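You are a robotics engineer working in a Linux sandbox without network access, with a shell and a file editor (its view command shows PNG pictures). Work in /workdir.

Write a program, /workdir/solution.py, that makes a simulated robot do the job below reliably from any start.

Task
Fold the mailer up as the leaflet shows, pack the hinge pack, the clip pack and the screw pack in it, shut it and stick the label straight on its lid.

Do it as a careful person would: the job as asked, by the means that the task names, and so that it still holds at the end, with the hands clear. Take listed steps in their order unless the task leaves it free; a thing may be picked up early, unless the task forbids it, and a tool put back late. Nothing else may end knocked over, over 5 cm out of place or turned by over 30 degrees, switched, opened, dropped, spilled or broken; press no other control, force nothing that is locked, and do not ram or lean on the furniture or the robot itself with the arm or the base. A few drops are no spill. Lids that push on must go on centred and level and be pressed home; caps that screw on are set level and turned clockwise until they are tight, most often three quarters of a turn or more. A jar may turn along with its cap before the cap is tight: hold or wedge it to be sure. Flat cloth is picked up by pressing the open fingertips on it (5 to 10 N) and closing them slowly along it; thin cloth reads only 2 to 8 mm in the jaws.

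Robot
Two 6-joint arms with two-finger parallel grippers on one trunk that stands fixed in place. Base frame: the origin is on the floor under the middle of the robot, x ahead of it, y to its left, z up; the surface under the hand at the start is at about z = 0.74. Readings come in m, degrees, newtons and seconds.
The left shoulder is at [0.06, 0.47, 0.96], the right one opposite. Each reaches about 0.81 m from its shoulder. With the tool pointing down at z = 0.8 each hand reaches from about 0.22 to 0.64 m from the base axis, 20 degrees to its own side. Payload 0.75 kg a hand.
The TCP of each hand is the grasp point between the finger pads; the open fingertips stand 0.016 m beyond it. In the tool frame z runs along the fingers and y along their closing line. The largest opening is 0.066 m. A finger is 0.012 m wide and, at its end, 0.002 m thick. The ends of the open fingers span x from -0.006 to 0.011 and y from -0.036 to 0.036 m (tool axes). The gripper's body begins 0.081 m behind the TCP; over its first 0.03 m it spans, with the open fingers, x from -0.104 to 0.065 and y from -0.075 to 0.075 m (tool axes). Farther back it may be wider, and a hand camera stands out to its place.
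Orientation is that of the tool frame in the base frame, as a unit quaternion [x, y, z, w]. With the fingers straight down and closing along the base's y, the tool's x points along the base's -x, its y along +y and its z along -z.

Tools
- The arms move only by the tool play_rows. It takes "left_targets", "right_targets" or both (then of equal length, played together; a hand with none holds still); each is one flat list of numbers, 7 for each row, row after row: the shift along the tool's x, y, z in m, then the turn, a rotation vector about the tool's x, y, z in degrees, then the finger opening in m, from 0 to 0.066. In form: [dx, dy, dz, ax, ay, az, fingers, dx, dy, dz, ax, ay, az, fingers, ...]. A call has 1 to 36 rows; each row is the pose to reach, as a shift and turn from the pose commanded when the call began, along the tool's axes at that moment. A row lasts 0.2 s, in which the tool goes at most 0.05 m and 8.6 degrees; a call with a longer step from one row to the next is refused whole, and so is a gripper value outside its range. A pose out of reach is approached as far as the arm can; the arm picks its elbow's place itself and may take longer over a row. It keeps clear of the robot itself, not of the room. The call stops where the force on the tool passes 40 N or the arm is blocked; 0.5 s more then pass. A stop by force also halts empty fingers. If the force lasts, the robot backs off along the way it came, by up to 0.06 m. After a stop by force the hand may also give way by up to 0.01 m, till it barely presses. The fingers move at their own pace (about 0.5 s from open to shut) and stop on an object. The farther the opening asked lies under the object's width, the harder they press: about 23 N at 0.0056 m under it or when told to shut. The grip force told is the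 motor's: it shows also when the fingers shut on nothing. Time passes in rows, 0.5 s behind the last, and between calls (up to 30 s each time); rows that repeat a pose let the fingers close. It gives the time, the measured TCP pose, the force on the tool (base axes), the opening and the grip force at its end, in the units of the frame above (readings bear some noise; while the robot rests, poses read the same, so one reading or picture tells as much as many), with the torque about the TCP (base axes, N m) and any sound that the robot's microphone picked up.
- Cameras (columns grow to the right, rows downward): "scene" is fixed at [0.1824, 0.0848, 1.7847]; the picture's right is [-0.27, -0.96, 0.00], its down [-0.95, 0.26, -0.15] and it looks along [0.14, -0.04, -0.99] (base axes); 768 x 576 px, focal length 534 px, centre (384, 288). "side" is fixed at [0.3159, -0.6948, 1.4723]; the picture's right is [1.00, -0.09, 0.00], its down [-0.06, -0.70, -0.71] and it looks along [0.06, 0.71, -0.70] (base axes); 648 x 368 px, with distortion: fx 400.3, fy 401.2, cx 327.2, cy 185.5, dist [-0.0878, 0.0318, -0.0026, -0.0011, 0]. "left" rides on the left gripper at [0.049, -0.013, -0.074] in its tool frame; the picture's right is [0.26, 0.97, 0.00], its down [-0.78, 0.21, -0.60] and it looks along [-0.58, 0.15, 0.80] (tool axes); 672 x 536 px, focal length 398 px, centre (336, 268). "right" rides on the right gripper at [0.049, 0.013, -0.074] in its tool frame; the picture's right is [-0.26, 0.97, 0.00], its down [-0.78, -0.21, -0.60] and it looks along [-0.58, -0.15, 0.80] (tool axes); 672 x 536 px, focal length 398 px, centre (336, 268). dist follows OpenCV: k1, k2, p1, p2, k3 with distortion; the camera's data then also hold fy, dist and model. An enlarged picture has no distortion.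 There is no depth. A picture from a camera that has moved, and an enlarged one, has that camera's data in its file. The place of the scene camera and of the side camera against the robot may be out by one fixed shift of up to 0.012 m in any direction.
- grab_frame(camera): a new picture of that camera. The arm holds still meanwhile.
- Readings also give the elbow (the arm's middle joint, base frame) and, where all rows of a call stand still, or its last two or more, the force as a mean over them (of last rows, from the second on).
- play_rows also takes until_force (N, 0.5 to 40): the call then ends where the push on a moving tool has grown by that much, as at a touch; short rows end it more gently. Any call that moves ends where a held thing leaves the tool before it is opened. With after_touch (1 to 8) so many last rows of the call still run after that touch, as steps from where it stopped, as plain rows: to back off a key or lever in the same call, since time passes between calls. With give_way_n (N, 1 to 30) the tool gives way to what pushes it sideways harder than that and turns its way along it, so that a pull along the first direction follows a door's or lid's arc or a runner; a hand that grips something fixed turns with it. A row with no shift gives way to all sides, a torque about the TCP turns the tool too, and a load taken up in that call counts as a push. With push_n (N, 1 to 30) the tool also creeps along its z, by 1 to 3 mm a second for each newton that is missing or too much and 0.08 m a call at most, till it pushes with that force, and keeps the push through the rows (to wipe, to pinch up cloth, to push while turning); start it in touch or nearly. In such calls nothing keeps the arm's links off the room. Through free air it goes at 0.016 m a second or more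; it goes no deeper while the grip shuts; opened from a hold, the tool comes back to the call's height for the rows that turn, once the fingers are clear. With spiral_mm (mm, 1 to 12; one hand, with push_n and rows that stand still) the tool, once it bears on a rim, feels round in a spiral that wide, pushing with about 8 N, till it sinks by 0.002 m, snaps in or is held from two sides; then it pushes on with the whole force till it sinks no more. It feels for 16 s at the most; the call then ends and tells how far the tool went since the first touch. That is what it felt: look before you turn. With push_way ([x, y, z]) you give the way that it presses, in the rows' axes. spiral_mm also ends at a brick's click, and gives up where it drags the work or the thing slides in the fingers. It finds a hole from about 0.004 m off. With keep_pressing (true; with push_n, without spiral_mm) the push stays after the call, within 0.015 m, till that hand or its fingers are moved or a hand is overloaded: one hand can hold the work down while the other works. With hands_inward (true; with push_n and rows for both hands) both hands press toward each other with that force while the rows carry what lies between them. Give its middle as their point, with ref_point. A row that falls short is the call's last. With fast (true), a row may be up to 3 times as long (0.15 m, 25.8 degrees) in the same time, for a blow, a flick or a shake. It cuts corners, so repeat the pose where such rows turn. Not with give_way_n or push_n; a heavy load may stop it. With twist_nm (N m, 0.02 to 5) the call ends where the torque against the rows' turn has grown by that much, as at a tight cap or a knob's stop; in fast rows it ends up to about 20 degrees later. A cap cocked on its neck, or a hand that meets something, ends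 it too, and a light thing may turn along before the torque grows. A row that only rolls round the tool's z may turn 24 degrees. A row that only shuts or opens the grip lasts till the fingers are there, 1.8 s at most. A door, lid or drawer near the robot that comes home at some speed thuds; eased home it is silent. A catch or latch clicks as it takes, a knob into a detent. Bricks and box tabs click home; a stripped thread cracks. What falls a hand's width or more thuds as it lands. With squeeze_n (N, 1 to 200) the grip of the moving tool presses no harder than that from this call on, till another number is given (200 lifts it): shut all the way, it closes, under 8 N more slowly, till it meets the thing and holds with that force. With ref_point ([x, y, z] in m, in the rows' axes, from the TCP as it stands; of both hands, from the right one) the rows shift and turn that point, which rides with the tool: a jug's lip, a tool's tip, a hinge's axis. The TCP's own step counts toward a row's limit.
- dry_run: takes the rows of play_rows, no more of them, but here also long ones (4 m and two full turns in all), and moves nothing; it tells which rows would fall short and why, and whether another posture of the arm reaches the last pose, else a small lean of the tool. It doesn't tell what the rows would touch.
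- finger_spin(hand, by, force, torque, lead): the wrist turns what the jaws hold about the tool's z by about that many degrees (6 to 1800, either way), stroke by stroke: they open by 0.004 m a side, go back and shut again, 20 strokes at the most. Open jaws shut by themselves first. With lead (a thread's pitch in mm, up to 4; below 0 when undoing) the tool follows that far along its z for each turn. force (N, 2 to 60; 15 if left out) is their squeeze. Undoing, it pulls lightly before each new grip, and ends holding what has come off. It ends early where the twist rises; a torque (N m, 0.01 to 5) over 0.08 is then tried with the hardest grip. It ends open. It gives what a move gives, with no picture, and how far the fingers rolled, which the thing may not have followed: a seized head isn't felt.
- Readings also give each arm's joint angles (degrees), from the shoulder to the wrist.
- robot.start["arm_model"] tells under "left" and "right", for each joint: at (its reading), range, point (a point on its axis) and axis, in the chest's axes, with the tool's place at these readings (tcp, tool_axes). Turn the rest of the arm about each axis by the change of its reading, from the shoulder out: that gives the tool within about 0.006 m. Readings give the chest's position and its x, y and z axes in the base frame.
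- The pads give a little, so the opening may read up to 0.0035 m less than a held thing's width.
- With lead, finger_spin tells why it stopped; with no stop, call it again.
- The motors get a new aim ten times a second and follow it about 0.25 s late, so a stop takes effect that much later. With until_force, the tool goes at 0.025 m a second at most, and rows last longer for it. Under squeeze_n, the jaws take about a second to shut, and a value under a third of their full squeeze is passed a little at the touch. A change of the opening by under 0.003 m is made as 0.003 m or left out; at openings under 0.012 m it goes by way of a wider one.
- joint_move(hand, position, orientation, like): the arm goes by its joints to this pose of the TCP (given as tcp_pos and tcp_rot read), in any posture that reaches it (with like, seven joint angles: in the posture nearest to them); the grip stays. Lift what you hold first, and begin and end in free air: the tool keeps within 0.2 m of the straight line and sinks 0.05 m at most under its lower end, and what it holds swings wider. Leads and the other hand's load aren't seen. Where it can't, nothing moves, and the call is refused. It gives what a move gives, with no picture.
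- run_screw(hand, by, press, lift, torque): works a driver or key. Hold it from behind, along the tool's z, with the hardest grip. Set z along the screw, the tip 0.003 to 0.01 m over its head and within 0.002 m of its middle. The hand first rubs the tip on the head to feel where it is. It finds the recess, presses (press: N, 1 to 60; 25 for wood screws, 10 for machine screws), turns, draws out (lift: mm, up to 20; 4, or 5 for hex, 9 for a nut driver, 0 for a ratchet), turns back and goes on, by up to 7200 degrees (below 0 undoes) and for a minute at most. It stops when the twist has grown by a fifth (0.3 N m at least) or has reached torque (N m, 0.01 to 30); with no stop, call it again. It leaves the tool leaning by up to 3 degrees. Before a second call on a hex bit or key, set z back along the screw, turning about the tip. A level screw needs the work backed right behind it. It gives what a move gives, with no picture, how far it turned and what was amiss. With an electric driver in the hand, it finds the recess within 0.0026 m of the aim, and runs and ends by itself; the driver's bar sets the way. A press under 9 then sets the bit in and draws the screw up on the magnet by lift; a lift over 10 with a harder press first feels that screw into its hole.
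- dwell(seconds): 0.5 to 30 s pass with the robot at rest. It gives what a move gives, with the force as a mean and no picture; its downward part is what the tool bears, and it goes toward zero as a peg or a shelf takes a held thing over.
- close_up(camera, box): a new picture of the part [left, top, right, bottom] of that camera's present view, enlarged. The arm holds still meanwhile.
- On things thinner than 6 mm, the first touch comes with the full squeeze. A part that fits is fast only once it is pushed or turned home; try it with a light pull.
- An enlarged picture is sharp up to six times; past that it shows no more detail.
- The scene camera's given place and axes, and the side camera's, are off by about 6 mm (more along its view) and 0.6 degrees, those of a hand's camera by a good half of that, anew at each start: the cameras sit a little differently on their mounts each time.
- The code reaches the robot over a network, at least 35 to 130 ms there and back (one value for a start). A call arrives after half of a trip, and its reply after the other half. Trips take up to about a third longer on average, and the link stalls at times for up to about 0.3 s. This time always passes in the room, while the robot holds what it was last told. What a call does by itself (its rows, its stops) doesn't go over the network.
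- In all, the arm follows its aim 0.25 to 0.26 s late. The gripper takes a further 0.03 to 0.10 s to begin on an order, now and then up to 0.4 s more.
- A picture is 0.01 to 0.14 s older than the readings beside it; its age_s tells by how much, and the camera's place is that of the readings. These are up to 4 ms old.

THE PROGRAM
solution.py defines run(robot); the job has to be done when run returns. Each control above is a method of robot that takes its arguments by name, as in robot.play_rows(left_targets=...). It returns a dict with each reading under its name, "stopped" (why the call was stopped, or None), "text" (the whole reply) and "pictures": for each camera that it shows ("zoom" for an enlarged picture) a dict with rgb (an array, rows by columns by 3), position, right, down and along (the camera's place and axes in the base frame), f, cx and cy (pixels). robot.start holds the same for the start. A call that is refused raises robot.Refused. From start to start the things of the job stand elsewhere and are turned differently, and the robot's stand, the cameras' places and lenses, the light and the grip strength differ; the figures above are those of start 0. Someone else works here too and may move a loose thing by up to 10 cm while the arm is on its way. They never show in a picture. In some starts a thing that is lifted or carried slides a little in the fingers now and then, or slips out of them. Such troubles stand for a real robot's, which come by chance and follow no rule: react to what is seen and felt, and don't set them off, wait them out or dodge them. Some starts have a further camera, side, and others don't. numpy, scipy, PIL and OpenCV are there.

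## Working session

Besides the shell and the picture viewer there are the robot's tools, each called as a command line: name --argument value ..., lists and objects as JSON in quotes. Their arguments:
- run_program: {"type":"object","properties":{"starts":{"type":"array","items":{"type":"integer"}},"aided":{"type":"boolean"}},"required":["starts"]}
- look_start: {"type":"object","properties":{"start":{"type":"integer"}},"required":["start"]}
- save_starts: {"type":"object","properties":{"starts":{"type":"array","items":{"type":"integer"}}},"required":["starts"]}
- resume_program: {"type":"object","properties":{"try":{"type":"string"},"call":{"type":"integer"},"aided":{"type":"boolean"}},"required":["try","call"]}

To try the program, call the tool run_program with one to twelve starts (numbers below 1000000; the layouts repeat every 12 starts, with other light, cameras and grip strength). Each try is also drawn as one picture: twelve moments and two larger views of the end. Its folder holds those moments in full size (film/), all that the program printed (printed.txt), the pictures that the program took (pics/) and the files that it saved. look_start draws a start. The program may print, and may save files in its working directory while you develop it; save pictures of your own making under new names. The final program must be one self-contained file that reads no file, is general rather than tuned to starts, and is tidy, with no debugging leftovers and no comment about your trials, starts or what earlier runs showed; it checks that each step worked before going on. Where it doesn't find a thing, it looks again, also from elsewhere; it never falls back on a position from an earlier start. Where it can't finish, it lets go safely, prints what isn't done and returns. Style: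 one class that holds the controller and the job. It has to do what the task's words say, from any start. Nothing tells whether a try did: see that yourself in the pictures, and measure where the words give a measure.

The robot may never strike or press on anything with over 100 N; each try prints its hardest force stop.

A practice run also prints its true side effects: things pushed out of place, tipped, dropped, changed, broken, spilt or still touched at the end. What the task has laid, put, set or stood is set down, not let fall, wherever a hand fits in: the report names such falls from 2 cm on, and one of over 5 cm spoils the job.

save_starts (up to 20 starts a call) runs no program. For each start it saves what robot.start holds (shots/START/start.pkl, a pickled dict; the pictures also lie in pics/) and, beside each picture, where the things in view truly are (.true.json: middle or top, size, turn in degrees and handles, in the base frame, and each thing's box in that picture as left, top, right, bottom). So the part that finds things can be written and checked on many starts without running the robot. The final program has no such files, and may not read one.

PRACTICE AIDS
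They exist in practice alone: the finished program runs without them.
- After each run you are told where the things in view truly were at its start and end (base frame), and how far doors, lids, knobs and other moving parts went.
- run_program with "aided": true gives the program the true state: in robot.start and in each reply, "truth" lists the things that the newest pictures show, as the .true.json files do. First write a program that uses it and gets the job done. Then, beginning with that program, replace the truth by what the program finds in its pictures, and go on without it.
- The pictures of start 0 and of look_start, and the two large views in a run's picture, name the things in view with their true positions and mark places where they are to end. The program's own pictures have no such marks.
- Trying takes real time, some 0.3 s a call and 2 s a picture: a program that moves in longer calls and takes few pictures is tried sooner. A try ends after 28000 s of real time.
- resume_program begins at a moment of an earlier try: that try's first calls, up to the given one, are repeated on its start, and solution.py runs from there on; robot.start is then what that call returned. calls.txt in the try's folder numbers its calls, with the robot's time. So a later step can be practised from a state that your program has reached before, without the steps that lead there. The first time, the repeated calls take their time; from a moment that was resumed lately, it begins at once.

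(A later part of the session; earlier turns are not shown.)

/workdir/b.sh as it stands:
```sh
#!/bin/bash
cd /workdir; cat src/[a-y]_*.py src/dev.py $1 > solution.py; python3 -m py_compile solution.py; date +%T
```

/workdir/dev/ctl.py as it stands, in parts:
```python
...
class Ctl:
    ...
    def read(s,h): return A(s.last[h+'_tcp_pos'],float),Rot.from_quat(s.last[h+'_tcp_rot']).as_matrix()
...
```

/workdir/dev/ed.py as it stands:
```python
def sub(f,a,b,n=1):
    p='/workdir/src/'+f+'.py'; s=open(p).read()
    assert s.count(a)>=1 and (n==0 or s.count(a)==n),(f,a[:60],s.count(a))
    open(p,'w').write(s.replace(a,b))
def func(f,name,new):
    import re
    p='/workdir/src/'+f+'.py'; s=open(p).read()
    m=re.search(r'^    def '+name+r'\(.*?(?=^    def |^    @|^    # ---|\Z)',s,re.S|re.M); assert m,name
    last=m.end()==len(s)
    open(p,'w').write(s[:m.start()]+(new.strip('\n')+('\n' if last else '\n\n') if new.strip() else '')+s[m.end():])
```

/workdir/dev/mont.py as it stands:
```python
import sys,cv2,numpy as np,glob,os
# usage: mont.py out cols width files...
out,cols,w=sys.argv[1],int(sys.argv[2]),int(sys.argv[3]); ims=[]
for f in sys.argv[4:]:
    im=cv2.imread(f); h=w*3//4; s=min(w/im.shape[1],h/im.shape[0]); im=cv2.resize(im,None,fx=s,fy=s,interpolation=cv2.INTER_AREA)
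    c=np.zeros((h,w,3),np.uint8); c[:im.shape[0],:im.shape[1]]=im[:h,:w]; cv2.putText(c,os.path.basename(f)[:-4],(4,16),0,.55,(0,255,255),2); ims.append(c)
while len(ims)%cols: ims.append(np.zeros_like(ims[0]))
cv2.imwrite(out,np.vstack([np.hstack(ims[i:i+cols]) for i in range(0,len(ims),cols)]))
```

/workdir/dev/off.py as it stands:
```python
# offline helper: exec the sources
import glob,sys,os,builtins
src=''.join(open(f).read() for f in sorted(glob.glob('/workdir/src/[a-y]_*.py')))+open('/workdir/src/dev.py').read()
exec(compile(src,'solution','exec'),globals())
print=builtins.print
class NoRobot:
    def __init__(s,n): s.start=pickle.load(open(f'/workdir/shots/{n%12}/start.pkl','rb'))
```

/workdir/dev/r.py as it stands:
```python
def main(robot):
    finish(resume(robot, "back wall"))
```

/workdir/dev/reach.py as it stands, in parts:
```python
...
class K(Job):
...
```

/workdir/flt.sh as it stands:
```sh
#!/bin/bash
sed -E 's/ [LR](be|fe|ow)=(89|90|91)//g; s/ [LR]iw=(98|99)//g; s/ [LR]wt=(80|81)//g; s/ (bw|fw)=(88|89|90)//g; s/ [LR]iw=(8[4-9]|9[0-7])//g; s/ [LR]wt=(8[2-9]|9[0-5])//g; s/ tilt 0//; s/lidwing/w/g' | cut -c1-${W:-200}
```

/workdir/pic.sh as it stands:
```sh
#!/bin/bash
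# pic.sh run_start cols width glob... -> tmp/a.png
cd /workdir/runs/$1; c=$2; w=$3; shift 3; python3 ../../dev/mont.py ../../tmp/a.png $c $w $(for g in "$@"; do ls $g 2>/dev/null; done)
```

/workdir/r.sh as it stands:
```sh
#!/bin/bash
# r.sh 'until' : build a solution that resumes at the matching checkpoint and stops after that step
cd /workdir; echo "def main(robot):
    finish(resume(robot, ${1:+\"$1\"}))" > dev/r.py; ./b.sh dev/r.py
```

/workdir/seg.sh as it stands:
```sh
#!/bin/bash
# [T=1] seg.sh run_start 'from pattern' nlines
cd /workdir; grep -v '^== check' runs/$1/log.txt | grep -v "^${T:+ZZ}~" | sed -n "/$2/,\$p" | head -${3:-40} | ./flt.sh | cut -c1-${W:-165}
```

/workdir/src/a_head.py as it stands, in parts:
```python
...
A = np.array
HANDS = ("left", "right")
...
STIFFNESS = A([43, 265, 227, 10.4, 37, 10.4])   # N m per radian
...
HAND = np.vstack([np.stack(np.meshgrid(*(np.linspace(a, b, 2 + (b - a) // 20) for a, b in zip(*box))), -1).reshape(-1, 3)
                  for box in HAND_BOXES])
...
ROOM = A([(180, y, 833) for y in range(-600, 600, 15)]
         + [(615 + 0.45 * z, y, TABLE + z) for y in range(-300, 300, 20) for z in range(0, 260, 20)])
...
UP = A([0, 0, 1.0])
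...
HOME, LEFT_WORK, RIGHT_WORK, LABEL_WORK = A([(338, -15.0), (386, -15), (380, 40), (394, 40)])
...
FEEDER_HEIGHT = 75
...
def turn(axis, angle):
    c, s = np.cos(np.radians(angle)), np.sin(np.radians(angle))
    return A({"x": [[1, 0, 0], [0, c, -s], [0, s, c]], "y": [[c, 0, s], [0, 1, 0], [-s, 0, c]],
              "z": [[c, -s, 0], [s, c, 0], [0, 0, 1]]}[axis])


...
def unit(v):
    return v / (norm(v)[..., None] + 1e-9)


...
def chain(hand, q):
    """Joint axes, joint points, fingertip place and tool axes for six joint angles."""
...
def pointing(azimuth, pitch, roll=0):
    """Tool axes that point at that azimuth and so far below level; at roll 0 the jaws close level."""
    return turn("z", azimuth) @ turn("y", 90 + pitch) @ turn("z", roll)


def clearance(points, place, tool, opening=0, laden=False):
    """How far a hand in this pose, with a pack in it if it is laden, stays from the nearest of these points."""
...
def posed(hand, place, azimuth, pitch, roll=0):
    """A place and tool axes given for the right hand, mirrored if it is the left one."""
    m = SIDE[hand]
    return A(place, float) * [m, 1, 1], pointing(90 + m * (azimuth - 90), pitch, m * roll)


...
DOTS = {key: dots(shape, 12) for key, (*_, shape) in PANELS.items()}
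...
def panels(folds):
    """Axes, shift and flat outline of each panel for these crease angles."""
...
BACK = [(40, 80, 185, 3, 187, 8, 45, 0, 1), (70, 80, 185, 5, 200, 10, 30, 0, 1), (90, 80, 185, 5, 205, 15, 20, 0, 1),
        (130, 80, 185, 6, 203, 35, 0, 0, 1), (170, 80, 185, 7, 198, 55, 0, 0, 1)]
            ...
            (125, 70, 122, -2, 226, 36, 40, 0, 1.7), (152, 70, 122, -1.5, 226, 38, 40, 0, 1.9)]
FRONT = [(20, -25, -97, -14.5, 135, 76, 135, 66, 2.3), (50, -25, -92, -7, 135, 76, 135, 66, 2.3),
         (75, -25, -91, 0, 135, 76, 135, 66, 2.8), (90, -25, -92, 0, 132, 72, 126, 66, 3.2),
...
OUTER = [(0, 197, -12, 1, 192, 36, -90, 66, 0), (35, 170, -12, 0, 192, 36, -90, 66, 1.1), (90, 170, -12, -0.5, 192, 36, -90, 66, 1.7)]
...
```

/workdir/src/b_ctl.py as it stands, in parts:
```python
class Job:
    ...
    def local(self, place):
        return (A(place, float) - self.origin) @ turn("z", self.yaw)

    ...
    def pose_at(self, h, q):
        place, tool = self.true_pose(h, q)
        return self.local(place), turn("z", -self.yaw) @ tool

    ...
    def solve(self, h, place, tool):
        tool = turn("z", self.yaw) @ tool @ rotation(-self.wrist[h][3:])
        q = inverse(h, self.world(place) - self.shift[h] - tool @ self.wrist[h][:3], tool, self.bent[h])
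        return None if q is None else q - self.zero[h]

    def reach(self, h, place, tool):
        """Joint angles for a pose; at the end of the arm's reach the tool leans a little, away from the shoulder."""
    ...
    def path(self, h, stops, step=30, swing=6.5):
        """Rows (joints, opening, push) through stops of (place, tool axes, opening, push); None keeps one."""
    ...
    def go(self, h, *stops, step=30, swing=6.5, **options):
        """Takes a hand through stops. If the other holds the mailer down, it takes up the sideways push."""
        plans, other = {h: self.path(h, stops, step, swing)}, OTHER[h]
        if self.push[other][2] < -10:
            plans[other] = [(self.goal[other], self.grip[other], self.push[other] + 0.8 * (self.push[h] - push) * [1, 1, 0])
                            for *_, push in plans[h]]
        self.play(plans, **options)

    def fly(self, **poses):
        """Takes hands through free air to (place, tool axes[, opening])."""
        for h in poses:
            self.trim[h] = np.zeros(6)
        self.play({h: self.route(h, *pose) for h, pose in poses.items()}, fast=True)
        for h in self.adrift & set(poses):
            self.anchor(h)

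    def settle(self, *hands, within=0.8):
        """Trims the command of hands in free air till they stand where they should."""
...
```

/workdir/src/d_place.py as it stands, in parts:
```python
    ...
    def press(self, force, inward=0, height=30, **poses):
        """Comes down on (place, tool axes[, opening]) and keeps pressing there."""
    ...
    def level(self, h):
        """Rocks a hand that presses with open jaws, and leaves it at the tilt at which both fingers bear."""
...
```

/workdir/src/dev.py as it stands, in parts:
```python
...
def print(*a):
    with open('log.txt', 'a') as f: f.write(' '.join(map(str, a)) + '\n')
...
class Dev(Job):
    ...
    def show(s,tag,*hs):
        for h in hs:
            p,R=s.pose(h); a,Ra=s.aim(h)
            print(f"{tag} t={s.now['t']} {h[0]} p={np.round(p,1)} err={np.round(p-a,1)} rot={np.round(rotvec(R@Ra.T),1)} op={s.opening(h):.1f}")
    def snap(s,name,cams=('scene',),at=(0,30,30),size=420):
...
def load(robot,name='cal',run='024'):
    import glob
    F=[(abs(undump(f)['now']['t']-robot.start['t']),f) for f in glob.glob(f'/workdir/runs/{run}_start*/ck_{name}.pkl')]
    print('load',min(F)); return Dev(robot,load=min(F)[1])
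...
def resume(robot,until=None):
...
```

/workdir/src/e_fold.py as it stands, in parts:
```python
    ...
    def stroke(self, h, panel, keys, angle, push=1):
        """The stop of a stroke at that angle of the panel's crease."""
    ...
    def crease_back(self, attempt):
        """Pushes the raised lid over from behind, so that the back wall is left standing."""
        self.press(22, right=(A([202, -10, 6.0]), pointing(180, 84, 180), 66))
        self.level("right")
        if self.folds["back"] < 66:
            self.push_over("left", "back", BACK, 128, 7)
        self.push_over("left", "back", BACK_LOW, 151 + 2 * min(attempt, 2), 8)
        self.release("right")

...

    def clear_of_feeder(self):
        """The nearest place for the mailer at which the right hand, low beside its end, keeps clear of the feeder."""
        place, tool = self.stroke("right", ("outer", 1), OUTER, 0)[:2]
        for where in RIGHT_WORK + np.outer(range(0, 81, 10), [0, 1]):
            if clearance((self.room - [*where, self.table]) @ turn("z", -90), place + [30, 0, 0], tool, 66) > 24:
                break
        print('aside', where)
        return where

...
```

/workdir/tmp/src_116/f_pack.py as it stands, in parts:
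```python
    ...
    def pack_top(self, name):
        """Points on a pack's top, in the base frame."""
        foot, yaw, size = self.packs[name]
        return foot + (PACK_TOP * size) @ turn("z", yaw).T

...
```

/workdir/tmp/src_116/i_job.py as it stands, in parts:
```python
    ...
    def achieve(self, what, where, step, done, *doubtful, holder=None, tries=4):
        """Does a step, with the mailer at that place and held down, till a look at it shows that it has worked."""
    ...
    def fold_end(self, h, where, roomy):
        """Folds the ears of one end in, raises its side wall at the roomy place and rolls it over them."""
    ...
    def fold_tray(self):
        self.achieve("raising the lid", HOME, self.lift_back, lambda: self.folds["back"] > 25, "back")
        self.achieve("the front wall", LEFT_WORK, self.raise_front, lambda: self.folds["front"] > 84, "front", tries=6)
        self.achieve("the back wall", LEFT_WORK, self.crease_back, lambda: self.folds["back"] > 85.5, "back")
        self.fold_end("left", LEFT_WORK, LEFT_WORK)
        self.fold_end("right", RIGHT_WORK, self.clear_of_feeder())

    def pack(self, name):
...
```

```bash
cd /workdir; T=1 W=170 ./seg.sh 123_start84 'resume' 70 | grep -v 'F=\[0. 0. 0.\] op=[0-9]*$'; echo; W=150 ./seg.sh 124_start85 'resume' 30
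```

```text
resume (0.0999999999999659, '/workdir/runs/121_start84/ck_the_back_wall0.pkl', 'the_back_wall0')
===== the back wall 0 233 314.3
~ 239 t=323.5 r p=[202.6  -9.5   3.9] e=[ 0.6  0.5 -2.1] F=[  0.   0. -22.] op=66
~ 240 t=324.5 r p=[202.7  -9.9   5.8] e=[ 0.7  0.1 -0.2] F=[  0.   0. -22.] op=65
~ 241 t=325.7 r p=[203.   -9.8   4.8] e=[ 1.   0.2 -1.2] F=[  0.   0. -22.] op=65
level -0.89
~ 242 t=326.6 r p=[203.3 -10.3   3.7] e=[ 1.3 -0.3 -2.3] F=[  0.   0. -22.] op=66
~ 244 t=330.0 l p=[-79.7 156.1  82.7] e=[ 0.3 -0.7 -0.3] F=[0. 0. 0.] op=0 | r p=[203.6 -10.5   3.8] e=[ 1.6 -0.5 -2.2] F=[  0.   0. -22.] op=65
~ 246 t=338.6 l p=[-83.4 -31.9  99.8] e=[-3.4 -1.7 -2.1] F=[ 0.  -0.8 -0.6] op=0 | r p=[205.7 -11.5   3.4] e=[ 3.7 -1.5 -2.6] F=[  0.    0.6 -22. ] op=66
  more -2.7 -0.4
~ 247 t=339.6 l p=[-83.8 -32.5  99.4] e=[-3.8 -2.4 -2.6] F=[ 0.  -0.5 -0.4] op=0 | r p=[205.9 -11.5   3.4] e=[ 3.9 -1.5 -2.6] F=[  0.    0.4 -22. ] op=66
  more -3.5 -0.9
~ 248 t=340.6 l p=[-83.3 -32.3  99.9] e=[-3.3 -2.1 -2.1] F=[ 0.  -0.1 -0.1] op=0 | r p=[205.9 -11.6   3.3] e=[ 3.9 -1.6 -2.7] F=[  0.    0.1 -22. ] op=66
  more -3.0 -1.3
~ 249 t=341.6 l p=[-82.2 -30.9 100.6] e=[-2.2 -0.8 -1.4] F=[0.  0.2 0.2] op=0 | r p=[206.  -11.6   3.3] e=[ 4.  -1.6 -2.7] F=[  0.   -0.2 -22. ] op=65
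held t=351.1 l p=[-82.  -30.2 102.1] err=[-2.  -0.   0.1] rot=[ 0.5  0.1 -0.1] op=0.0
  #1  box [  4. -93.   4.] 22 tilt 1  bw=75 Lw=13 lid=3 Rfe=-23
~ 253 t=355.4 l p=[-81.1 107.9 120.6] e=[-1.1 -0.7  0. ] F=[0. 0. 0.] op=0 | r p=[206.2 -11.8   3.3] e=[ 4.2 -1.8 -2.7] F=[  0.   0. -22.] op=66
~ 254 t=356.8 l p=[-149.2  130.4  132. ] e=[-3.4  1.1 -0.2] F=[0. 0. 0.] op=0 | r p=[206.2 -11.7   3.3] e=[ 4.2 -1.7 -2.7] F=[  0.   0. -22.] op=66
~ 256 t=359.3 l p=[-70.4  85.   62.9] e=[-0.4 -1.   0.2] F=[0. 0. 0.] op=0 | r p=[206.4 -11.7   3.5] e=[ 4.4 -1.7 -2.5] F=[  0.   0. -22.] op=65
~ 257 t=363.4 l p=[-89.9  25.3  53.9] e=[-19.9  29.3  16.8] F=[ 0.  -0.9 -1.7] op=0 | r p=[212.7 -10.    3.1] e=[10.7 -0.  -2.9] F=[  0.    0.7 -22. ] op=66
  more 30.3 5.0
~ 258 t=364.6 l p=[-94.9  28.1  49.9] e=[-24.9  32.1  12.8] F=[ 0.  -3.7 -5.8] op=0 | r p=[212.3  -9.9   3.3] e=[10.3  0.1 -2.7] F=[  0.   3. -22.] op=66
held t=374.1 l p=[-95.1  27.7  50. ] err=[-25.1  31.7  12.8] rot=[3.7 1.4 1.5] op=0.0
  #2  box [  19. -121.    2.] 30  bw=45 Lw=13 lid=1 Rfe=-23
~ 262 t=377.2 l p=[-72.1  71.7  67.2] e=[-2.1  0.5 -0.2] F=[0. 0. 0.] op=0 | r p=[213.3 -10.5   3.1] e=[11.3 -0.5 -2.9] F=[  0.   0. -22.] op=66
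~ 263 t=378.6 l p=[-124.9  102.9  101. ] e=[-2.3  0.5 -0.5] F=[0. 0. 0.] op=0 | r p=[213.3 -10.5   3.1] e=[11.3 -0.5 -2.9] F=[  0.   0. -22.] op=66
  #3 look box [ 31. -89.   3.] 32  Lw=13 Rfe=-23
     fit 0.122 [370.6 -12.5] -93.0 front=82 back=82
  #4 look box [ 13. -49.   3.] 16  Lw=13 Rfe=-23
     fit 0.079 [325.  -15.3] -77.4 front=84 back=64
  #5 look box [ 12. -57.   3.] 16  Lw=13 Rfe=-23
     fit 0.105 [332.8 -14.1] -76.8 front=-22 back=68
  #6 look box [-2. -9.  3.] 0  Lw=13 Rfe=-23
     fit 0.848 [288.7 -36.7] -60.8 front=92 back=45
===== the back wall 1 276 383.9
~ 283 t=404.1 l p=[-81.3 -14.8   2.8] e=[-1.3 -0.8 -0.2] F=[  0.   0. -12.] op=0 | r p=[ 79.6 -14.3   3.5] e=[-0.4 -0.3  0.5] F=[  0.   0. -12.] op=0
~ 284 t=407.6 l p=[-53.8 118.3   2.2] e=[-3.8  1.7 -0.8] F=[  0.9   3.4 -12. ] op=0 | r p=[98.5 50.1  3.5] e=[3.4 1.1 0.5] F=[  0.6   3.3 -12. ] op=0
~ 285 t=408.5 l p=[-53.7 118.9   1.7] e=[-3.7  2.3 -1.3] F=[  1.7   3.  -12. ] op=0 | r p=[98.6 50.4  3.5] e=[3.5 1.4 0.5] F=[  0.2   3.2 -12. ] op=0
~ 286 t=409.5 l p=[-53.7 119.1   1.7] e=[-3.7  2.5 -1.3] F=[  2.4   2.6 -12. ] op=0 | r p=[98.7 50.5  3.5] e=[3.7 1.5 0.5] F=[ -0.2   3.1 -12. ] op=0
~ 287 t=410.5 l p=[-53.7 119.1   1.7] e=[-3.7  2.5 -1.3] F=[  3.1   2.1 -12. ] op=0 | r p=[99.1 50.2  3.5] e=[4.1 1.2 0.5] F=[ -0.7   2.9 -12. ] op=0
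  #7 look box [ 3. -8.  2.] -1  Lfe=12 Rfe=-23
     fit 0.98 [384.5 -18.2] -82.4 front=87 back=43
~ 298 t=424.4 l p=[-80.1 -11.9   2.2] e=[-0.1  2.1 -0.8] F=[  0.   0. -12.] op=0 | r p=[ 80.5 -11.7   3.5] e=[0.5 2.3 0.5] F=[  0.   0. -12.] op=0
~ 299 t=425.4 l p=[-84.8  -2.1   2.4] e=[-0.7 -0.7 -0.6] F=[ -0.8   2.6 -12. ] op=0 | r p=[ 74.5 -25.5   3.7] e=[ 0.1 -2.8  0.7] F=[ -1.5  -2.1 -12. ] op=0
  #8 look box [ 3. -8.  2.] 0  Lfe=12 Rfe=-23
     fit 0.942 [386.4 -16.3] -86.9 front=87 back=43
~ 310 t=439.8 r p=[200.8 -10.4   3.9] e=[-1.2 -0.4 -2.1] F=[  0.   0. -22.] op=66

resume (1.0, '/workdir/runs/116_start85/ck_raising_the_lid0.pkl', 'raising_the_lid0')
===== raising the lid 0 154 171.5
  more 5.6 1.0
  more -5.2 0.1
  more -6.1 -1.0
  more -7.0 -1.5
crank 4.5 -0.1 2.2 [ 5.81 -1.94  9.25]
  #1 flattened box [-4.  2.  2.] 1  
  #2 cranked box [-6.  3.  1.] 1  Lw=8
  #3 under box [-6.  3.  1.] 1  bw=1 Lw=21
held t=252.6 l p=[-97.9   8.5 130.9] err=[-1.3 -1.5 -1.3] rot=[-0.3  0.3 -0.3] op=66.0
  #4  box [-6.  2.  1.] 1  Lw=29 lid=7
  #5 look box [-3.  1.  1.] 1  
     fit 0.979 [346.4 -12.4] -92.8 front=2 back=46
ENOUGH
  #6 end box [-3.  1.  1.] 1  
```

```bash
cd /workdir && cat > dev/t3.py <<'E'
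def main(robot):
    j=resume(robot); j.skip=None
    j.press(22, right=(A([202, -10, 6.0]), pointing(180, 84, 180), 66))
    j.snap('pressed',cams=('scene','right'),at=(190,-10,0),size=160); j.show('p','right')
    j.level('right')
    j.snap('level',cams=('scene','right'),at=(190,-10,0),size=160); j.show('p','right')
    h='left'; start=j.folds['back']-4
    place, tool, _, push = j.stroke(h, 'back', BACK, start)
    place = place - 7 * unit(push)
    j.fly(**{h: (place - 70 * tool[:, 2], tool, 0)}); j.go(h, (place,), step=20); j.settle(h, within=2.5)
    for a,b in ((start,60),(60,75),(75,90),(90,105)):
        j.go(h,*[j.stroke(h,'back',BACK,x,np.clip((x-start)/30,0,1)) for x in np.linspace(a,b,4)],step=10)
        j.snap(f'a{b}',cams=('scene',),at=(30,30,30),size=480); j.show('p','right')
    j.snap('end',cams=('scene','right'),at=(190,-10,0),size=160)
E
./b.sh dev/t3.py
```

```text
23:32:44
```

resume_program --try "116_start84" --call 233 --aided true

```text
start 84: the program ran to its end; ended at 337 s after 22 calls; force stops 0; side effects: pk mailer lid is still touched; pk mailer right inner is still touched; picture: runs/125_start84/film.png
truly, at the start (base frame, m): mailer middle [0.317, 0.055, 0.741], turned -78.0 degrees; hinge pack middle [0.272, 0.342, 0.748], turned -142.0 degrees; mailer inside top [0.321, 0.055, 0.743], turned -78.0 degrees; clip pack middle [0.572, 0.273, 0.748], turned -105.0 degrees; screw pack middle [0.392, 0.306, 0.748], turned 17.0 degrees; label middle [0.461, -0.352, 0.815], turned -79.0 degrees; mailer right front ear middle [0.263, -0.078, 0.741], turned to -0.0 degrees (shut 90.0, open 0.0); mailer front wall middle [0.238, 0.038, 0.741], turned to 0.0 degrees (shut 90.0, open 0.0); mailer right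 outer wall middle [0.343, -0.069, 0.741], turned to -0.0 degrees (shut 90.0, open 0.0); mailer right wall top middle [0.35, -0.099, 0.741], turned to 0.0 degrees (shut 90.0, open 0.0); mailer left back ear middle [0.371, 0.187, 0.741], turned to 0.0 degrees (shut 90.0, open 0.0); mailer left lid wing middle [0.454, 0.193, 0.741], turned to 0.0 degrees (shut 90.0, open 0.0); mailer left inner wall middle [0.278, 0.238, 0.741], turned to 0.0 degrees (shut 90.0, open 0.0); mailer right inner wall middle [0.356, -0.129, 0.741], turned to 0.0 degrees (shut 90.0, open 0.0); mailer left wall top middle [0.284, 0.208, 0.741], turned to 0.0 degrees (shut 90.0, open 0.0); mailer right back ear middle [0.42, -0.045, 0.741], turned to 0.0 degrees (shut 90.0, open 0.0)
truly, at the end (base frame, m): mailer middle [0.314, -0.022, 0.742], turned -70.0 degrees; hinge pack middle [0.272, 0.342, 0.748], turned -142.0 degrees; mailer inside top [0.317, -0.02, 0.743], turned -70.0 degrees; clip pack middle [0.572, 0.273, 0.748], turned -105.0 degrees; screw pack middle [0.392, 0.332, 0.748], turned 17.0 degrees; label middle [0.461, -0.352, 0.815], turned -79.0 degrees; mailer right inner wall middle [0.378, -0.198, 0.742], turned to 0.1 degrees (shut 90.0, open 0.0); mailer left lid wing middle [0.355, 0.107, 0.846], turned to 13.0 degrees (shut 90.0, open 0.0); mailer right wall top middle [0.368, -0.169, 0.742], turned to -0.1 degrees (shut 90.0, open 0.0); mailer lid middle [0.396, 0.008, 0.844], turned to 2.3 degrees (shut 90.0, open 0.0); mailer tuck flap middle [0.416, 0.016, 0.917], turned to 0.1 degrees (shut 90.0, open 0.0); mailer right outer wall middle [0.357, -0.14, 0.742], turned to 0.0 degrees (shut 90.0, open 0.0); mailer right front ear middle [0.294, -0.153, 0.768],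 turned to -22.9 degrees (shut 90.0, open 0.0); mailer right back ear middle [0.413, -0.112, 0.767], turned to 0.1 degrees (shut 90.0, open 0.0); mailer left back ear middle [0.332, 0.111, 0.767], turned to 0.0 degrees (shut 90.0, open 0.0); mailer back wall middle [0.373, 0.0, 0.768], turned to 70.6 degrees (shut 90.0, open 0.0)
truly, parts that move: mailer right front ear turns from 90 (shut) to 0 (open) degrees: -0 at the start, -22.9 to -0 on the way, -22.9 at the end; mailer front wall turns from 90 (shut) to 0 (open) degrees: 0 at the start, 0 to 89.8 on the way, 89.8 at the end; mailer right outer wall turns from 90 (shut) to 0 (open) degrees: -0 at the start, -0 to 2.3 on the way, 0 at the end; mailer right wall top turns from 90 (shut) to 0 (open) degrees: 0 at the start, -0.2 to 0.6 on the way, -0.1 at the end; mailer left back ear turns from 90 (shut) to 0 (open) degrees: 0 at the start, 0 to 0 on the way, 0 at the end; mailer left lid wing turns from 90 (shut) to 0 (open) degrees: 0 at the start, 0 to 14.3 on the way, 13 at the end; mailer left inner wall turns from 90 (shut) to 0 (open) degrees: 0 at the start, 0 to 0 on the way, -0 at the end; mailer right inner wall turns from 90 (shut) to 0 (open) degrees: 0 at the start, 0 to 0.2 on the way, 0.1 at the end
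```

```bash
cd /workdir && W=170 ./seg.sh 125_start84 'resume' 70; ./pic.sh 125_start84 4 440 's001*' 's003*' 's004*' 's005*' 's006*' 's007*'
```

```text
resume (0.0999999999999659, '/workdir/runs/123_start84/ck_the_back_wall0.pkl', 'the_back_wall0')
  #1 pressed box [ 2. -8.  3.] 0  bw=44 Rfe=-23
p t=321.0 r p=[202.7 -11.9   3.6] err=[ 0.7 -1.9 -2.4] rot=[ 0.1 -0.4  0.5] op=65.4
level -0.49
  #2 level box [ 2. -8.  3.] 0  bw=44 Rfe=-23
p t=324.2 r p=[202.7 -11.7   3.7] err=[ 0.7 -1.7 -2.3] rot=[ 0.3 -0.7  1.8] op=65.7
  #3 a60 box [  2. -10.   7.] 0 tilt 2  bw=60 Lw=14 lid=1 Rfe=-23 Row=2
p t=329.9 r p=[203.  -11.8   3.8] err=[ 1.  -1.8 -2.2] rot=[ 0.4 -0.8  1.5] op=65.7
  #4 a75 box [  1. -22.   9.] 3 tilt 3  bw=69 Lw=13 lid=2 Rfe=-23 Row=2
p t=332.1 r p=[203.4 -12.1   3.7] err=[ 1.4 -2.1 -2.3] rot=[ 0.4 -0.9  1.5] op=65.7
  #5 a90 box [ -2. -46.   6.] 10 tilt 2  bw=71 Lw=13 lid=2 Rfe=-23 Row=2
p t=334.2 r p=[203.6 -12.5   3.6] err=[ 1.6 -2.5 -2.4] rot=[ 0.4 -1.   1.6] op=65.7
  #6 a105 box [ -0. -75.   3.] 17  bw=71 Lw=13 lid=2 Rfe=-23
p t=336.3 r p=[203.9 -12.7   3.6] err=[ 1.9 -2.7 -2.4] rot=[ 0.3 -1.   1.6] op=65.7
  #7 end box [ -0. -75.   3.] 17  bw=71 Lw=13 lid=2 Rfe=-23
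```

View /workdir/tmp/a.png

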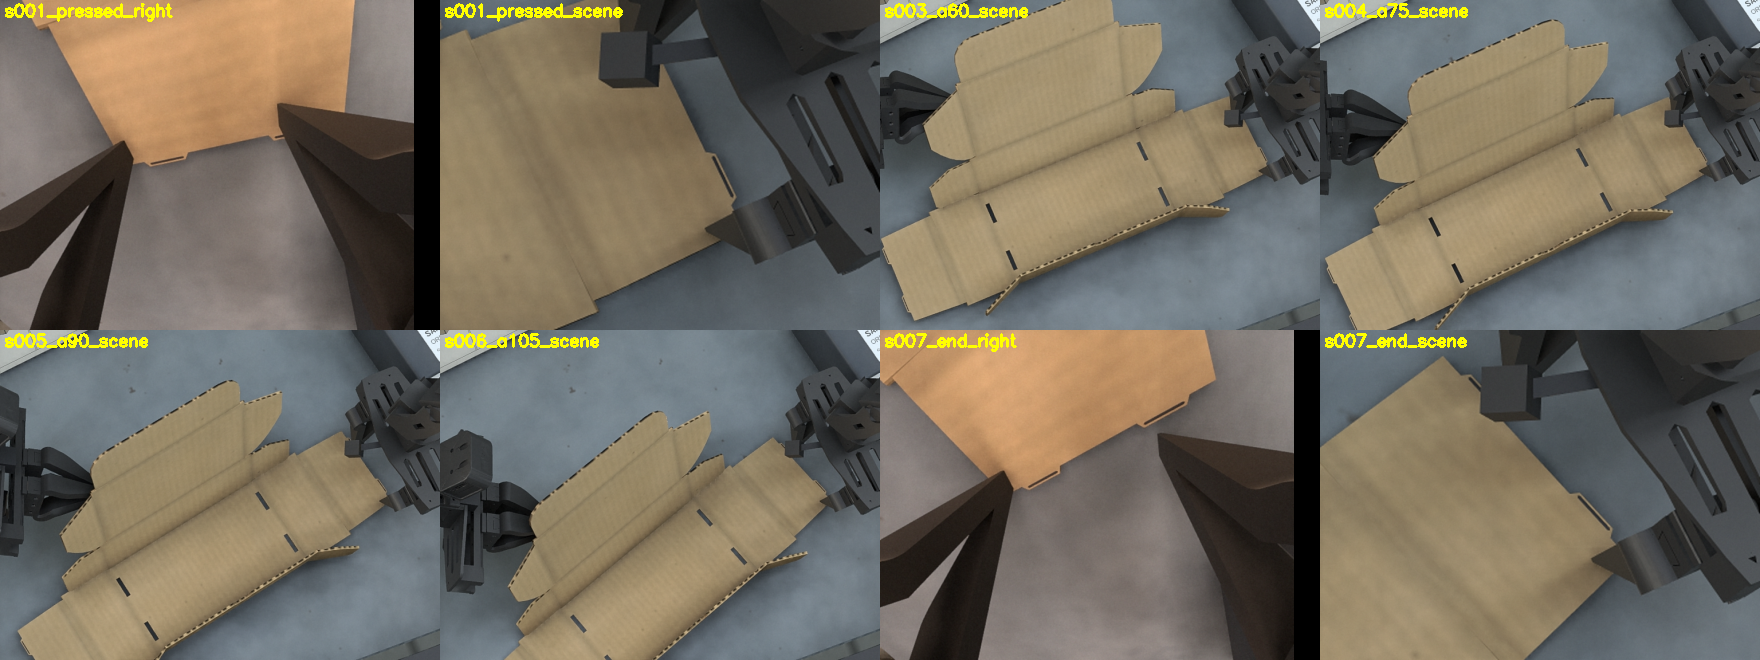

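```bash
cd /workdir && python3 - <<'E'
import json,glob
for n in range(12):
    d=json.load(open(f'shots/{n}/pics/000_scene.true.json')) if glob.glob(f'shots/{n}/pics/000_scene.true.json') else None
    T=d if isinstance(d,list) else d.get('things',d)
    print(n,[(t['name'],[round(1000*v) for v in t.get('centre',t.get('top'))],t.get('size'),t.get('yaw')) for t in T if 'feeder' in t['name'] or 'bin' in t['name'] or t['name']=='label'])
E
```

```text
0 [('label', [462, -352, 815], [0.06, 0.085, 0.0], -79.0)]
1 [('label', [438, -335, 815], [0.06, 0.085, 0.0], -117.0)]
2 [('label', [368, -345, 815], [0.06, 0.085, 0.0], -82.0)]
3 [('label', [515, -350, 815], [0.06, 0.085, 0.0], -95.0)]
4 [('label', [499, -400, 815], [0.06, 0.085, 0.0], -89.0)]
5 [('label', [528, -341, 815], [0.06, 0.085, 0.0], -76.0)]
6 [('label', [460, -365, 815], [0.06, 0.085, 0.0], -56.0)]
7 [('label', [457, -408, 815], [0.06, 0.085, 0.0], -115.0)]
8 [('label', [396, -329, 815], [0.06, 0.085, 0.0], -90.0)]
9 [('label', [536, -411, 815], [0.06, 0.085, 0.0], -113.0)]
10 [('label', [432, -352, 815], [0.06, 0.085, 0.0], -99.0)]
11 [('label', [455, -428, 815], [0.06, 0.085, 0.0], -66.0)]
```

```bash
cd /workdir && cat > dev/lev.py <<'E'
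exec(open('/workdir/dev/reach.py').read().split("if __name__")[0])
print=builtins.print
LAB=[(462,-352,-79),(438,-335,-117),(368,-345,-82),(515,-350,-95),(499,-400,-89),(528,-341,-76),(460,-365,-56),(396,-329,-90),(432,-352,-99)]
FEED=np.vstack([A(list(product(range(-60, 61, 15), range(-20, 101, 15), [15,40,60, FEEDER_HEIGHT]))) @ turn("z", yaw).T+[x,y,740] for x,y,yaw in LAB]); FEED=FEED[FEED[:,1]>-340]
print(FEED[:,1].max())
res=[]
for by in (-15,5,20):
  j=K(A([386,by]),-90,{'front':91,('front ear',1):-23,('front ear',-1):-23})
  P=[]
  for a in range(40,156,5):
    f={**j.folds,'back':a,'lid':5,('back ear',1):-max(0,a-140)*4}
    P+= [DOTS[k]@ax[:,:2].T+sh+1.5*ax[:,2] for k,(ax,sh,_) in panels(f).items()]
  P=np.vstack(P); S=P[(P[:,2]>8)&(P[:,0]>50)]
  feeder=j.local(FEED); room=j.local(ROOM); out=[]
  for x,y,az,pitch,roll in product((135,150,165,180,195),(-10,0,10),range(110,250,10),(40,46,52,58,64,70),(0,180)):
    p=A([x,y,3.]); tool=pointing(az,pitch,roll); q=j.solve('right',p,tool)
    if q is None or abs(q[4])<16 or abs(q[5])>167 or abs(q[3])>165: continue
    F=p+np.outer([-34,34],tool[:,1])
    if F[:,0].max()>203 or abs(F[:,1]).max()>42: continue
    low=(p+HAND[HAND[:,2]<-60]@tool.T)[:,2].min()
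    if low<12: continue
    c=[clearance(X,p,tool,66) for X in (feeder,)]
    if c[0]<6: continue
    c+=[clearance(X,p,tool,66) for X in (S,room)]
    if min(c[1:])<11: continue
    ax,pt,tip,T=chain('right',q); J=np.c_[np.cross(ax,tip-pt)/1000,ax].T
    C=J@np.diag(1/STIFFNESS)@J.T; Cr=C[3:,3:]-C[3:,:3]@np.linalg.inv(C[:3,:3])@C[:3,3:]
    d=unit(np.cross(T[:,1],UP))
    out.append((round(np.degrees(d@Cr@d),1),round(np.degrees(UP@Cr@UP),1),x,y,az,pitch,roll,q.round().tolist(),np.round(c).tolist(),round(low)))
  print('box y',by,len(out))
  for o in sorted(out)[::-1][:9]: print('  ',*o)
E
python3 dev/lev.py
```

```text
-258.59006686347345
box y -15 0
box y 5 0
box y 20 7
   3.4 6.2 165 0 160 52 0 [36.0, 32.0, 121.0, 106.0, 21.0, -135.0] [11.0, 16.0, 103.0] 28
   3.4 6.1 165 10 160 52 0 [35.0, 33.0, 119.0, 102.0, 21.0, -132.0] [9.0, 14.0, 113.0] 28
   3.4 5.9 165 0 170 52 0 [33.0, 34.0, 118.0, 88.0, 27.0, -128.0] [8.0, 16.0, 115.0] 28
   3.4 5.0 165 -10 160 46 0 [35.0, 33.0, 126.0, 124.0, 29.0, -154.0] [6.0, 14.0, 91.0] 18
   3.3 6.2 165 -10 160 52 0 [37.0, 31.0, 123.0, 110.0, 21.0, -139.0] [14.0, 14.0, 93.0] 28
   3.3 5.7 165 0 180 52 0 [31.0, 35.0, 113.0, 75.0, 33.0, -125.0] [9.0, 12.0, 130.0] 28
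   3.2 7.3 180 -10 160 58 0 [36.0, 30.0, 122.0, 87.0, 17.0, -116.0] [13.0, 15.0, 96.0] 39
```

```bash
cd /workdir && python3 - <<'E'
import sys; sys.path.insert(0,'dev')
from ed import *
func('d_place','level','')
sub('e_fold','''        self.press(22, right=(A([202, -10, 6.0]), pointing(180, 84, 180), 66))
        self.level("right")
''','''        self.press(22, right=(*BACK_HOLD, 66))
''')
sub('a_head','''FRONT = [(20,''','''BACK_HOLD = posed("right", (166, -4, 5), 163, 52)       # on a slant the wrist rolls till both fingers bear
FRONT = [(20,''')
func('e_fold','clear_of_feeder','''
    def clear_of_feeder(self, start, place, tool):
        """The first place for the mailer, from there leftward, at which the right hand in that pose keeps clear of the feeder."""
        for where in start + np.outer(range(0, 81, 10), [0, 1]):
            if clearance((self.room - [*where, self.table]) @ turn("z", -90), place, tool, 66) > 24:
                break
        print('aside', where)
        return where
''')
sub('i_job','''        self.achieve("the back wall", LEFT_WORK, self.crease_back, lambda: self.folds["back"] > 85.5, "back")
''','''        self.achieve("the back wall", self.clear_of_feeder(LEFT_WORK, *BACK_HOLD), self.crease_back,
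                     lambda: self.folds["back"] > 85.5, "back")
''')
sub('i_job','''        self.fold_end("right", RIGHT_WORK, self.clear_of_feeder())
''','''        place, tool = self.stroke("right", ("outer", 1), OUTER, 0)[:2]
        self.fold_end("right", RIGHT_WORK, self.clear_of_feeder(RIGHT_WORK, place + [30, 0, 0], tool))
''')
E
cat > dev/t4.py <<'E'
exec(open('/workdir/dev/reach.py').read().split("if __name__")[0])
print=builtins.print
import glob
class Rec(K):
    def route(s,h,place,tool,grip=None,load=None): return Job.route(s,h,place,tool,grip,load)
for f in sorted(glob.glob('/workdir/runs/116_*/ck_the_back_wall0.pkl')):
    d=Dev(None,load=f); sv=sys.stdout; sys.stdout=open(os.devnull,'w')
    w=d.clear_of_feeder(LEFT_WORK,*BACK_HOLD)
    j=Rec(w,-90,{'back':46,'front':91}); j.room=d.room; j.packs=d.packs; j.crease_back(0); sys.stdout=sv
    rim=d.room[len(ROOM)+162:]
    Q={h:[q for g,q in j.rec if g==h] for h in HANDS}
    tops=np.vstack([j.pack_top(n) for n in j.packs])
    print(f[14:25],w,'bin',rim.min(0).round() if len(rim) else None,rim.max(0).round() if len(rim) else None,
      'L room %.0f packs %.0f'%tuple(min(clearance(j.local(X),*j.pose_at('left',q),0) for q in Q['left']) for X in (d.room,tops)),'R room %.0f'%min(clearance(j.local(d.room),*j.pose_at('right',q),66) for q in Q['right']),'q2',min(q[2] for q in Q['left']).round())
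E
python3 dev/t4.py
```

```text
116_start83 [386. -15.] bin [716. 324. 775.] [786. 534. 830.] L room 7 packs 65 R room 77 q2 53.0
116_start84 [386.   5.] bin [660. 352. 774.] [786. 562. 829.] L room 7 packs 30 R room 29 q2 56.0
116_start85 [386.  15.] bin [716. 338. 775.] [786. 562. 830.] L room 7 packs 43 R room 26 q2 58.0
116_start86 [386.  25.] bin [660. 338. 775.] [786. 548. 830.] L room 7 packs 30 R room 20 q2 59.0
116_start87 [386. -15.] bin [702. 394. 775.] [786. 604. 830.] L room 7 packs 75 R room 66 q2 53.0
116_start88 [386. -15.] bin [618. 338. 775.] [758. 548. 830.] L room 7 packs 65 R room 71 q2 53.0
116_start89 [386. -15.] bin [702. 394. 775.] [786. 604. 830.] L room 7 packs 73 R room 56 q2 53.0
116_start90 [386.  -5.] bin [716. 394. 775.] [786. 548. 830.] L room 7 packs 67 R room 30 q2 55.0
116_start91 [386. -15.] bin [702. 296. 775.] [786. 506. 830.] L room 7 packs 60 R room 63 q2 53.0
116_start92 [386.  35.] bin [716. 324. 775.] [786. 534. 830.] L room 8 packs 26 R room 24 q2 60.0
116_start93 [386. -15.] bin [646. 310. 775.] [786. 520. 830.] L room 7 packs 32 R room 102 q2 53.0
116_start94 [386.   5.] bin [702. 394. 775.] [786. 604. 830.] L room 7 packs 35 R room 26 q2 56.0
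```

```bash
cd /workdir; grep "^===== the back wall 0" runs/116_start92/log.txt runs/116_start86/log.txt; grep "^===== the tuck" runs/116_start86/log.txt; ./r.sh 'the back wall'
```

```text
runs/116_start92/log.txt:===== the back wall 0 253 346.3
runs/116_start86/log.txt:===== the back wall 0 254 346.2
===== the tuck flap 0 581 1054.2
23:36:19
```

resume_program --try "116_start84" --call 233 --aided true

```text
start 84: the program ran to its end; ended at 397 s after 44 calls; force stops 0; side effects: none; picture: runs/126_start84/film.png
truly, at the start (base frame, m): mailer middle [0.317, 0.055, 0.741], turned -78.0 degrees; hinge pack middle [0.272, 0.342, 0.748], turned -142.0 degrees; mailer inside top [0.321, 0.055, 0.743], turned -78.0 degrees; clip pack middle [0.572, 0.273, 0.748], turned -105.0 degrees; screw pack middle [0.392, 0.306, 0.748], turned 17.0 degrees; label middle [0.461, -0.352, 0.815], turned -79.0 degrees; mailer right front ear middle [0.263, -0.078, 0.741], turned to -0.0 degrees (shut 90.0, open 0.0); mailer front wall middle [0.238, 0.038, 0.741], turned to 0.0 degrees (shut 90.0, open 0.0); mailer right outer wall middle [0.343, -0.069, 0.741], turned to -0.0 degrees (shut 90.0, open 0.0); mailer right wall top middle [0.35, -0.099, 0.741], turned to 0.0 degrees (shut 90.0, open 0.0); mailer left back ear middle [0.371, 0.187, 0.741], turned to 0.0 degrees (shut 90.0, open 0.0); mailer left lid wing middle [0.454, 0.193, 0.741], turned to 0.0 degrees (shut 90.0, open 0.0); mailer left inner wall middle [0.278, 0.238, 0.741], turned to 0.0 degrees (shut 90.0, open 0.0); mailer right inner wall middle [0.356, -0.129, 0.741], turned to 0.0 degrees (shut 90.0, open 0.0); mailer left wall top middle [0.284, 0.208, 0.741], turned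 to 0.0 degrees (shut 90.0, open 0.0); mailer right back ear middle [0.42, -0.045, 0.741], turned to 0.0 degrees (shut 90.0, open 0.0)
truly, at the end (base frame, m): mailer middle [0.37, 0.002, 0.742], turned -86.0 degrees; hinge pack middle [0.272, 0.342, 0.748], turned -142.0 degrees; mailer inside top [0.374, 0.002, 0.743], turned -86.0 degrees; clip pack middle [0.572, 0.273, 0.748], turned -105.0 degrees; screw pack middle [0.392, 0.332, 0.748], turned 17.0 degrees; label middle [0.461, -0.352, 0.815], turned -79.0 degrees; label feeder middle [0.501, -0.344, 0.777], turned -79.0 degrees; mailer left inner wall middle [0.357, 0.188, 0.742], turned to -0.0 degrees (shut 90.0, open 0.0); mailer left lid wing middle [0.415, 0.112, 0.85], turned to 12.9 degrees (shut 90.0, open 0.0); mailer right inner wall middle [0.383, -0.185, 0.742], turned to 0.5 degrees (shut 90.0, open 0.0); mailer left wall top middle [0.359, 0.158, 0.742], turned to -0.0 degrees (shut 90.0, open 0.0); mailer left front ear middle [0.299, 0.114, 0.768], turned to -22.9 degrees (shut 90.0, open 0.0); mailer right front ear middle [0.315, -0.119, 0.768], turned to -22.9 degrees (shut 90.0, open 0.0); mailer right wall top middle [0.381, -0.155, 0.742], turned to -0.2 degrees (shut 90.0, open 0.0); mailer right lid wing middle [0.435, -0.101, 0.85], turned to 0.1 degrees (shut 90.0, open 0.0); mailer left outer wall middle [0.362, 0.127, 0.742], turned to 0.1 degrees (shut 90.0, open 0.0)
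truly, parts that move: mailer right front ear turns from 90 (shut) to 0 (open) degrees: -0 at the start, -22.9 to -0 on the way, -22.9 at the end; mailer front wall turns from 90 (shut) to 0 (open) degrees: 0 at the start, 0 to 89.8 on the way, 89.6 at the end; mailer right outer wall turns from 90 (shut) to 0 (open) degrees: -0 at the start, -0 to 0.1 on the way, 0 at the end; mailer right wall top turns from 90 (shut) to 0 (open) degrees: 0 at the start, -0.6 to 0 on the way, -0.2 at the end; mailer left back ear turns from 90 (shut) to 0 (open) degrees: 0 at the start, -27.8 to 0 on the way, -12.8 at the end; mailer left lid wing turns from 90 (shut) to 0 (open) degrees: 0 at the start, 0 to 13 on the way, 12.9 at the end; mailer left inner wall turns from 90 (shut) to 0 (open) degrees: 0 at the start, 0 to 0 on the way, -0 at the end; mailer right inner wall turns from 90 (shut) to 0 (open) degrees: 0 at the start, 0 to 0.7 on the way, 0.5 at the end
```

```bash
cd /workdir && T=1 W=170 ./seg.sh 126_start84 'resume' 70 | grep -v 'F=\[0. 0. 0.\] op=[0-9]*$'; ./pic.sh 126_start84 3 560 's002*' 's003*'
```

```text
resume (0.0999999999999659, '/workdir/runs/123_start84/ck_the_back_wall0.pkl', 'the_back_wall0')
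aside [386.   5.]
===== the back wall 0 233 314.3
~ 238 t=321.7 r p=[ 15.  -11.3   2.9] e=[-0.   0.7 -0.1] F=[  0.   0. -12.] op=0
~ 239 t=323.1 r p=[ -7.6 -14.    3. ] e=[ 0.6 -0.5  0. ] F=[ -3.1  -0.2 -12. ] op=0
  #1 look box [ 3. -7.  2.] 0  Lfe=-23 Rfe=-23
     fit 0.993 [384.4   2.3] -87.6 front=91 back=44
~ 247 t=334.7 r p=[164.5  -3.5   5.7] e=[-1.5  0.5  0.7] F=[  0.   0. -22.] op=66
~ 249 t=338.1 l p=[-80.6 158.   80.4] e=[-0.6 -0.1 -0.9] F=[0. 0. 0.] op=0 | r p=[164.4  -3.    5.9] e=[-1.6  1.   0.9] F=[  0.   0. -22.] op=66
~ 251 t=346.9 l p=[-82.1 -31.7 100.8] e=[-2.1 -1.5 -1.1] F=[ 0.  -0.8 -0.6] op=0 | r p=[164.6  -1.6   5.9] e=[-1.4  2.4  0.9] F=[  0.    0.6 -22. ] op=66
  more -1.9 -0.3
~ 252 t=347.9 l p=[-82.4 -32.  100.1] e=[-2.4 -1.9 -1.9] F=[ 0.  -0.6 -0.4] op=0 | r p=[164.6  -1.5   5.9] e=[-1.4  2.5  0.9] F=[  0.    0.5 -22. ] op=66
  more -2.6 -0.7
~ 253 t=348.9 l p=[-81.9 -31.8 100.5] e=[-1.9 -1.6 -1.4] F=[ 0.  -0.3 -0.2] op=0 | r p=[165.1  -0.8   5.9] e=[-0.9  3.2  0.9] F=[  0.    0.2 -22. ] op=66
  more -2.2 -1.0
~ 254 t=349.9 l p=[-81.9 -31.5 100.9] e=[-1.9 -1.3 -1.1] F=[ 0. -0. -0.] op=0 | r p=[165.1  -1.    5.9] e=[-0.9  3.   0.9] F=[  0.   0. -22.] op=66
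  more -1.7 -1.2
~ 255 t=350.9 l p=[-80.3 -29.8 102.5] e=[-0.3  0.4  0.5] F=[0.  0.2 0.1] op=0 | r p=[165.1  -1.    5.9] e=[-0.9  3.   0.9] F=[  0.   -0.1 -22. ] op=66
held t=360.5 l p=[-80.4 -29.6 103.6] err=[-0.4  0.5  1.6] rot=[ 0.4 -0.2  0.1] op=0.0
  #2  box [ 3. -8.  3.] 0  Lfe=-23 Lw=13 lid=5 Rfe=-23 Riw=1 Rwt=-1
~ 259 t=365.0 l p=[-80.6 107.7 120.1] e=[-0.6 -1.  -0.5] F=[0. 0. 0.] op=0 | r p=[164.8  -0.7   6.3] e=[-1.2  3.3  1.3] F=[  0.   0. -22.] op=66
~ 260 t=366.4 l p=[-147.5  131.   132.4] e=[-1.6  1.7  0.2] F=[0. 0. 0.] op=0 | r p=[164.7  -0.9   6.2] e=[-1.3  3.1  1.2] F=[  0.   0. -22.] op=66
~ 262 t=369.0 l p=[-70.6  85.3  63.7] e=[-0.6 -0.7  0.9] F=[0. 0. 0.] op=0 | r p=[164.7  -0.9   6.2] e=[-1.3  3.1  1.2] F=[  0.   0. -22.] op=66
~ 263 t=373.0 l p=[-71.3   3.   47.2] e=[-1.3  7.  10.1] F=[ 0.  -0.9 -1.7] op=0 | r p=[165.1  -0.3   6. ] e=[-0.9  3.7  1. ] F=[  0.    0.7 -22. ] op=66
  more 12.3 2.4
~ 264 t=374.1 l p=[-71.5  -0.4  44.8] e=[-1.5  3.6  7.7] F=[ 0.  -2.2 -3.6] op=0 | r p=[164.9  -0.4   6. ] e=[-1.1  3.6  1. ] F=[  0.    1.8 -22. ] op=66
  more 8.4 4.0
~ 265 t=375.1 l p=[-71.7  -4.   42.6] e=[-1.7  0.   5.5] F=[ 0.  -3.2 -5. ] op=0 | r p=[165.1   1.5   6.3] e=[-0.9  5.5  1.3] F=[  0.    2.5 -22. ] op=66
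  more 4.6 4.9
~ 266 t=376.0 l p=[-71.9  -6.9  41.3] e=[-1.9 -2.9  4.2] F=[ 0.  -3.7 -5.7] op=0 | r p=[165.    1.5   6.3] e=[-1.   5.5  1.3] F=[  0.    2.9 -22. ] op=66
  more 1.9 5.0
~ 267 t=377.0 l p=[-71.8  -7.8  40.8] e=[-1.8 -3.8  3.7] F=[ 0.  -3.7 -5.8] op=0 | r p=[164.9   1.6   6.3] e=[-1.1  5.6  1.3] F=[  0.   3. -22.] op=66
held t=386.6 l p=[-72.  -10.1  39.1] err=[-2. -6.  2.] rot=[ 3.2  1.7 -3.7] op=0.0
  #3  box [  2. -14.   3.] 2  Lbe=-28 Lfe=-23 Lw=13 Rbe=-28 Rfe=-23
~ 271 t=389.6 l p=[-73.   72.4  66.2] e=[-3.   1.2 -1.2] F=[0. 0. 0.] op=0 | r p=[164.4  -1.5   5.9] e=[-1.6  2.5  0.9] F=[  0.   0. -22.] op=66
~ 272 t=391.0 l p=[-124.6  104.5  101.7] e=[-2.   2.1  0.1] F=[0. 0. 0.] op=0 | r p=[164.4  -1.5   6. ] e=[-1.6  2.5  1. ] F=[  0.   0. -22.] op=66
  #4 look box [ 2. -8.  3.] 0  Lfe=-23 Lw=13 Rfe=-23
     fit 0.949 [378.1   4.7] -85.5 front=90 back=88
ENOUGH
  #5 end box [ 2. -8.  3.] 0  Lfe=-23 Lw=13 Rfe=-23
```

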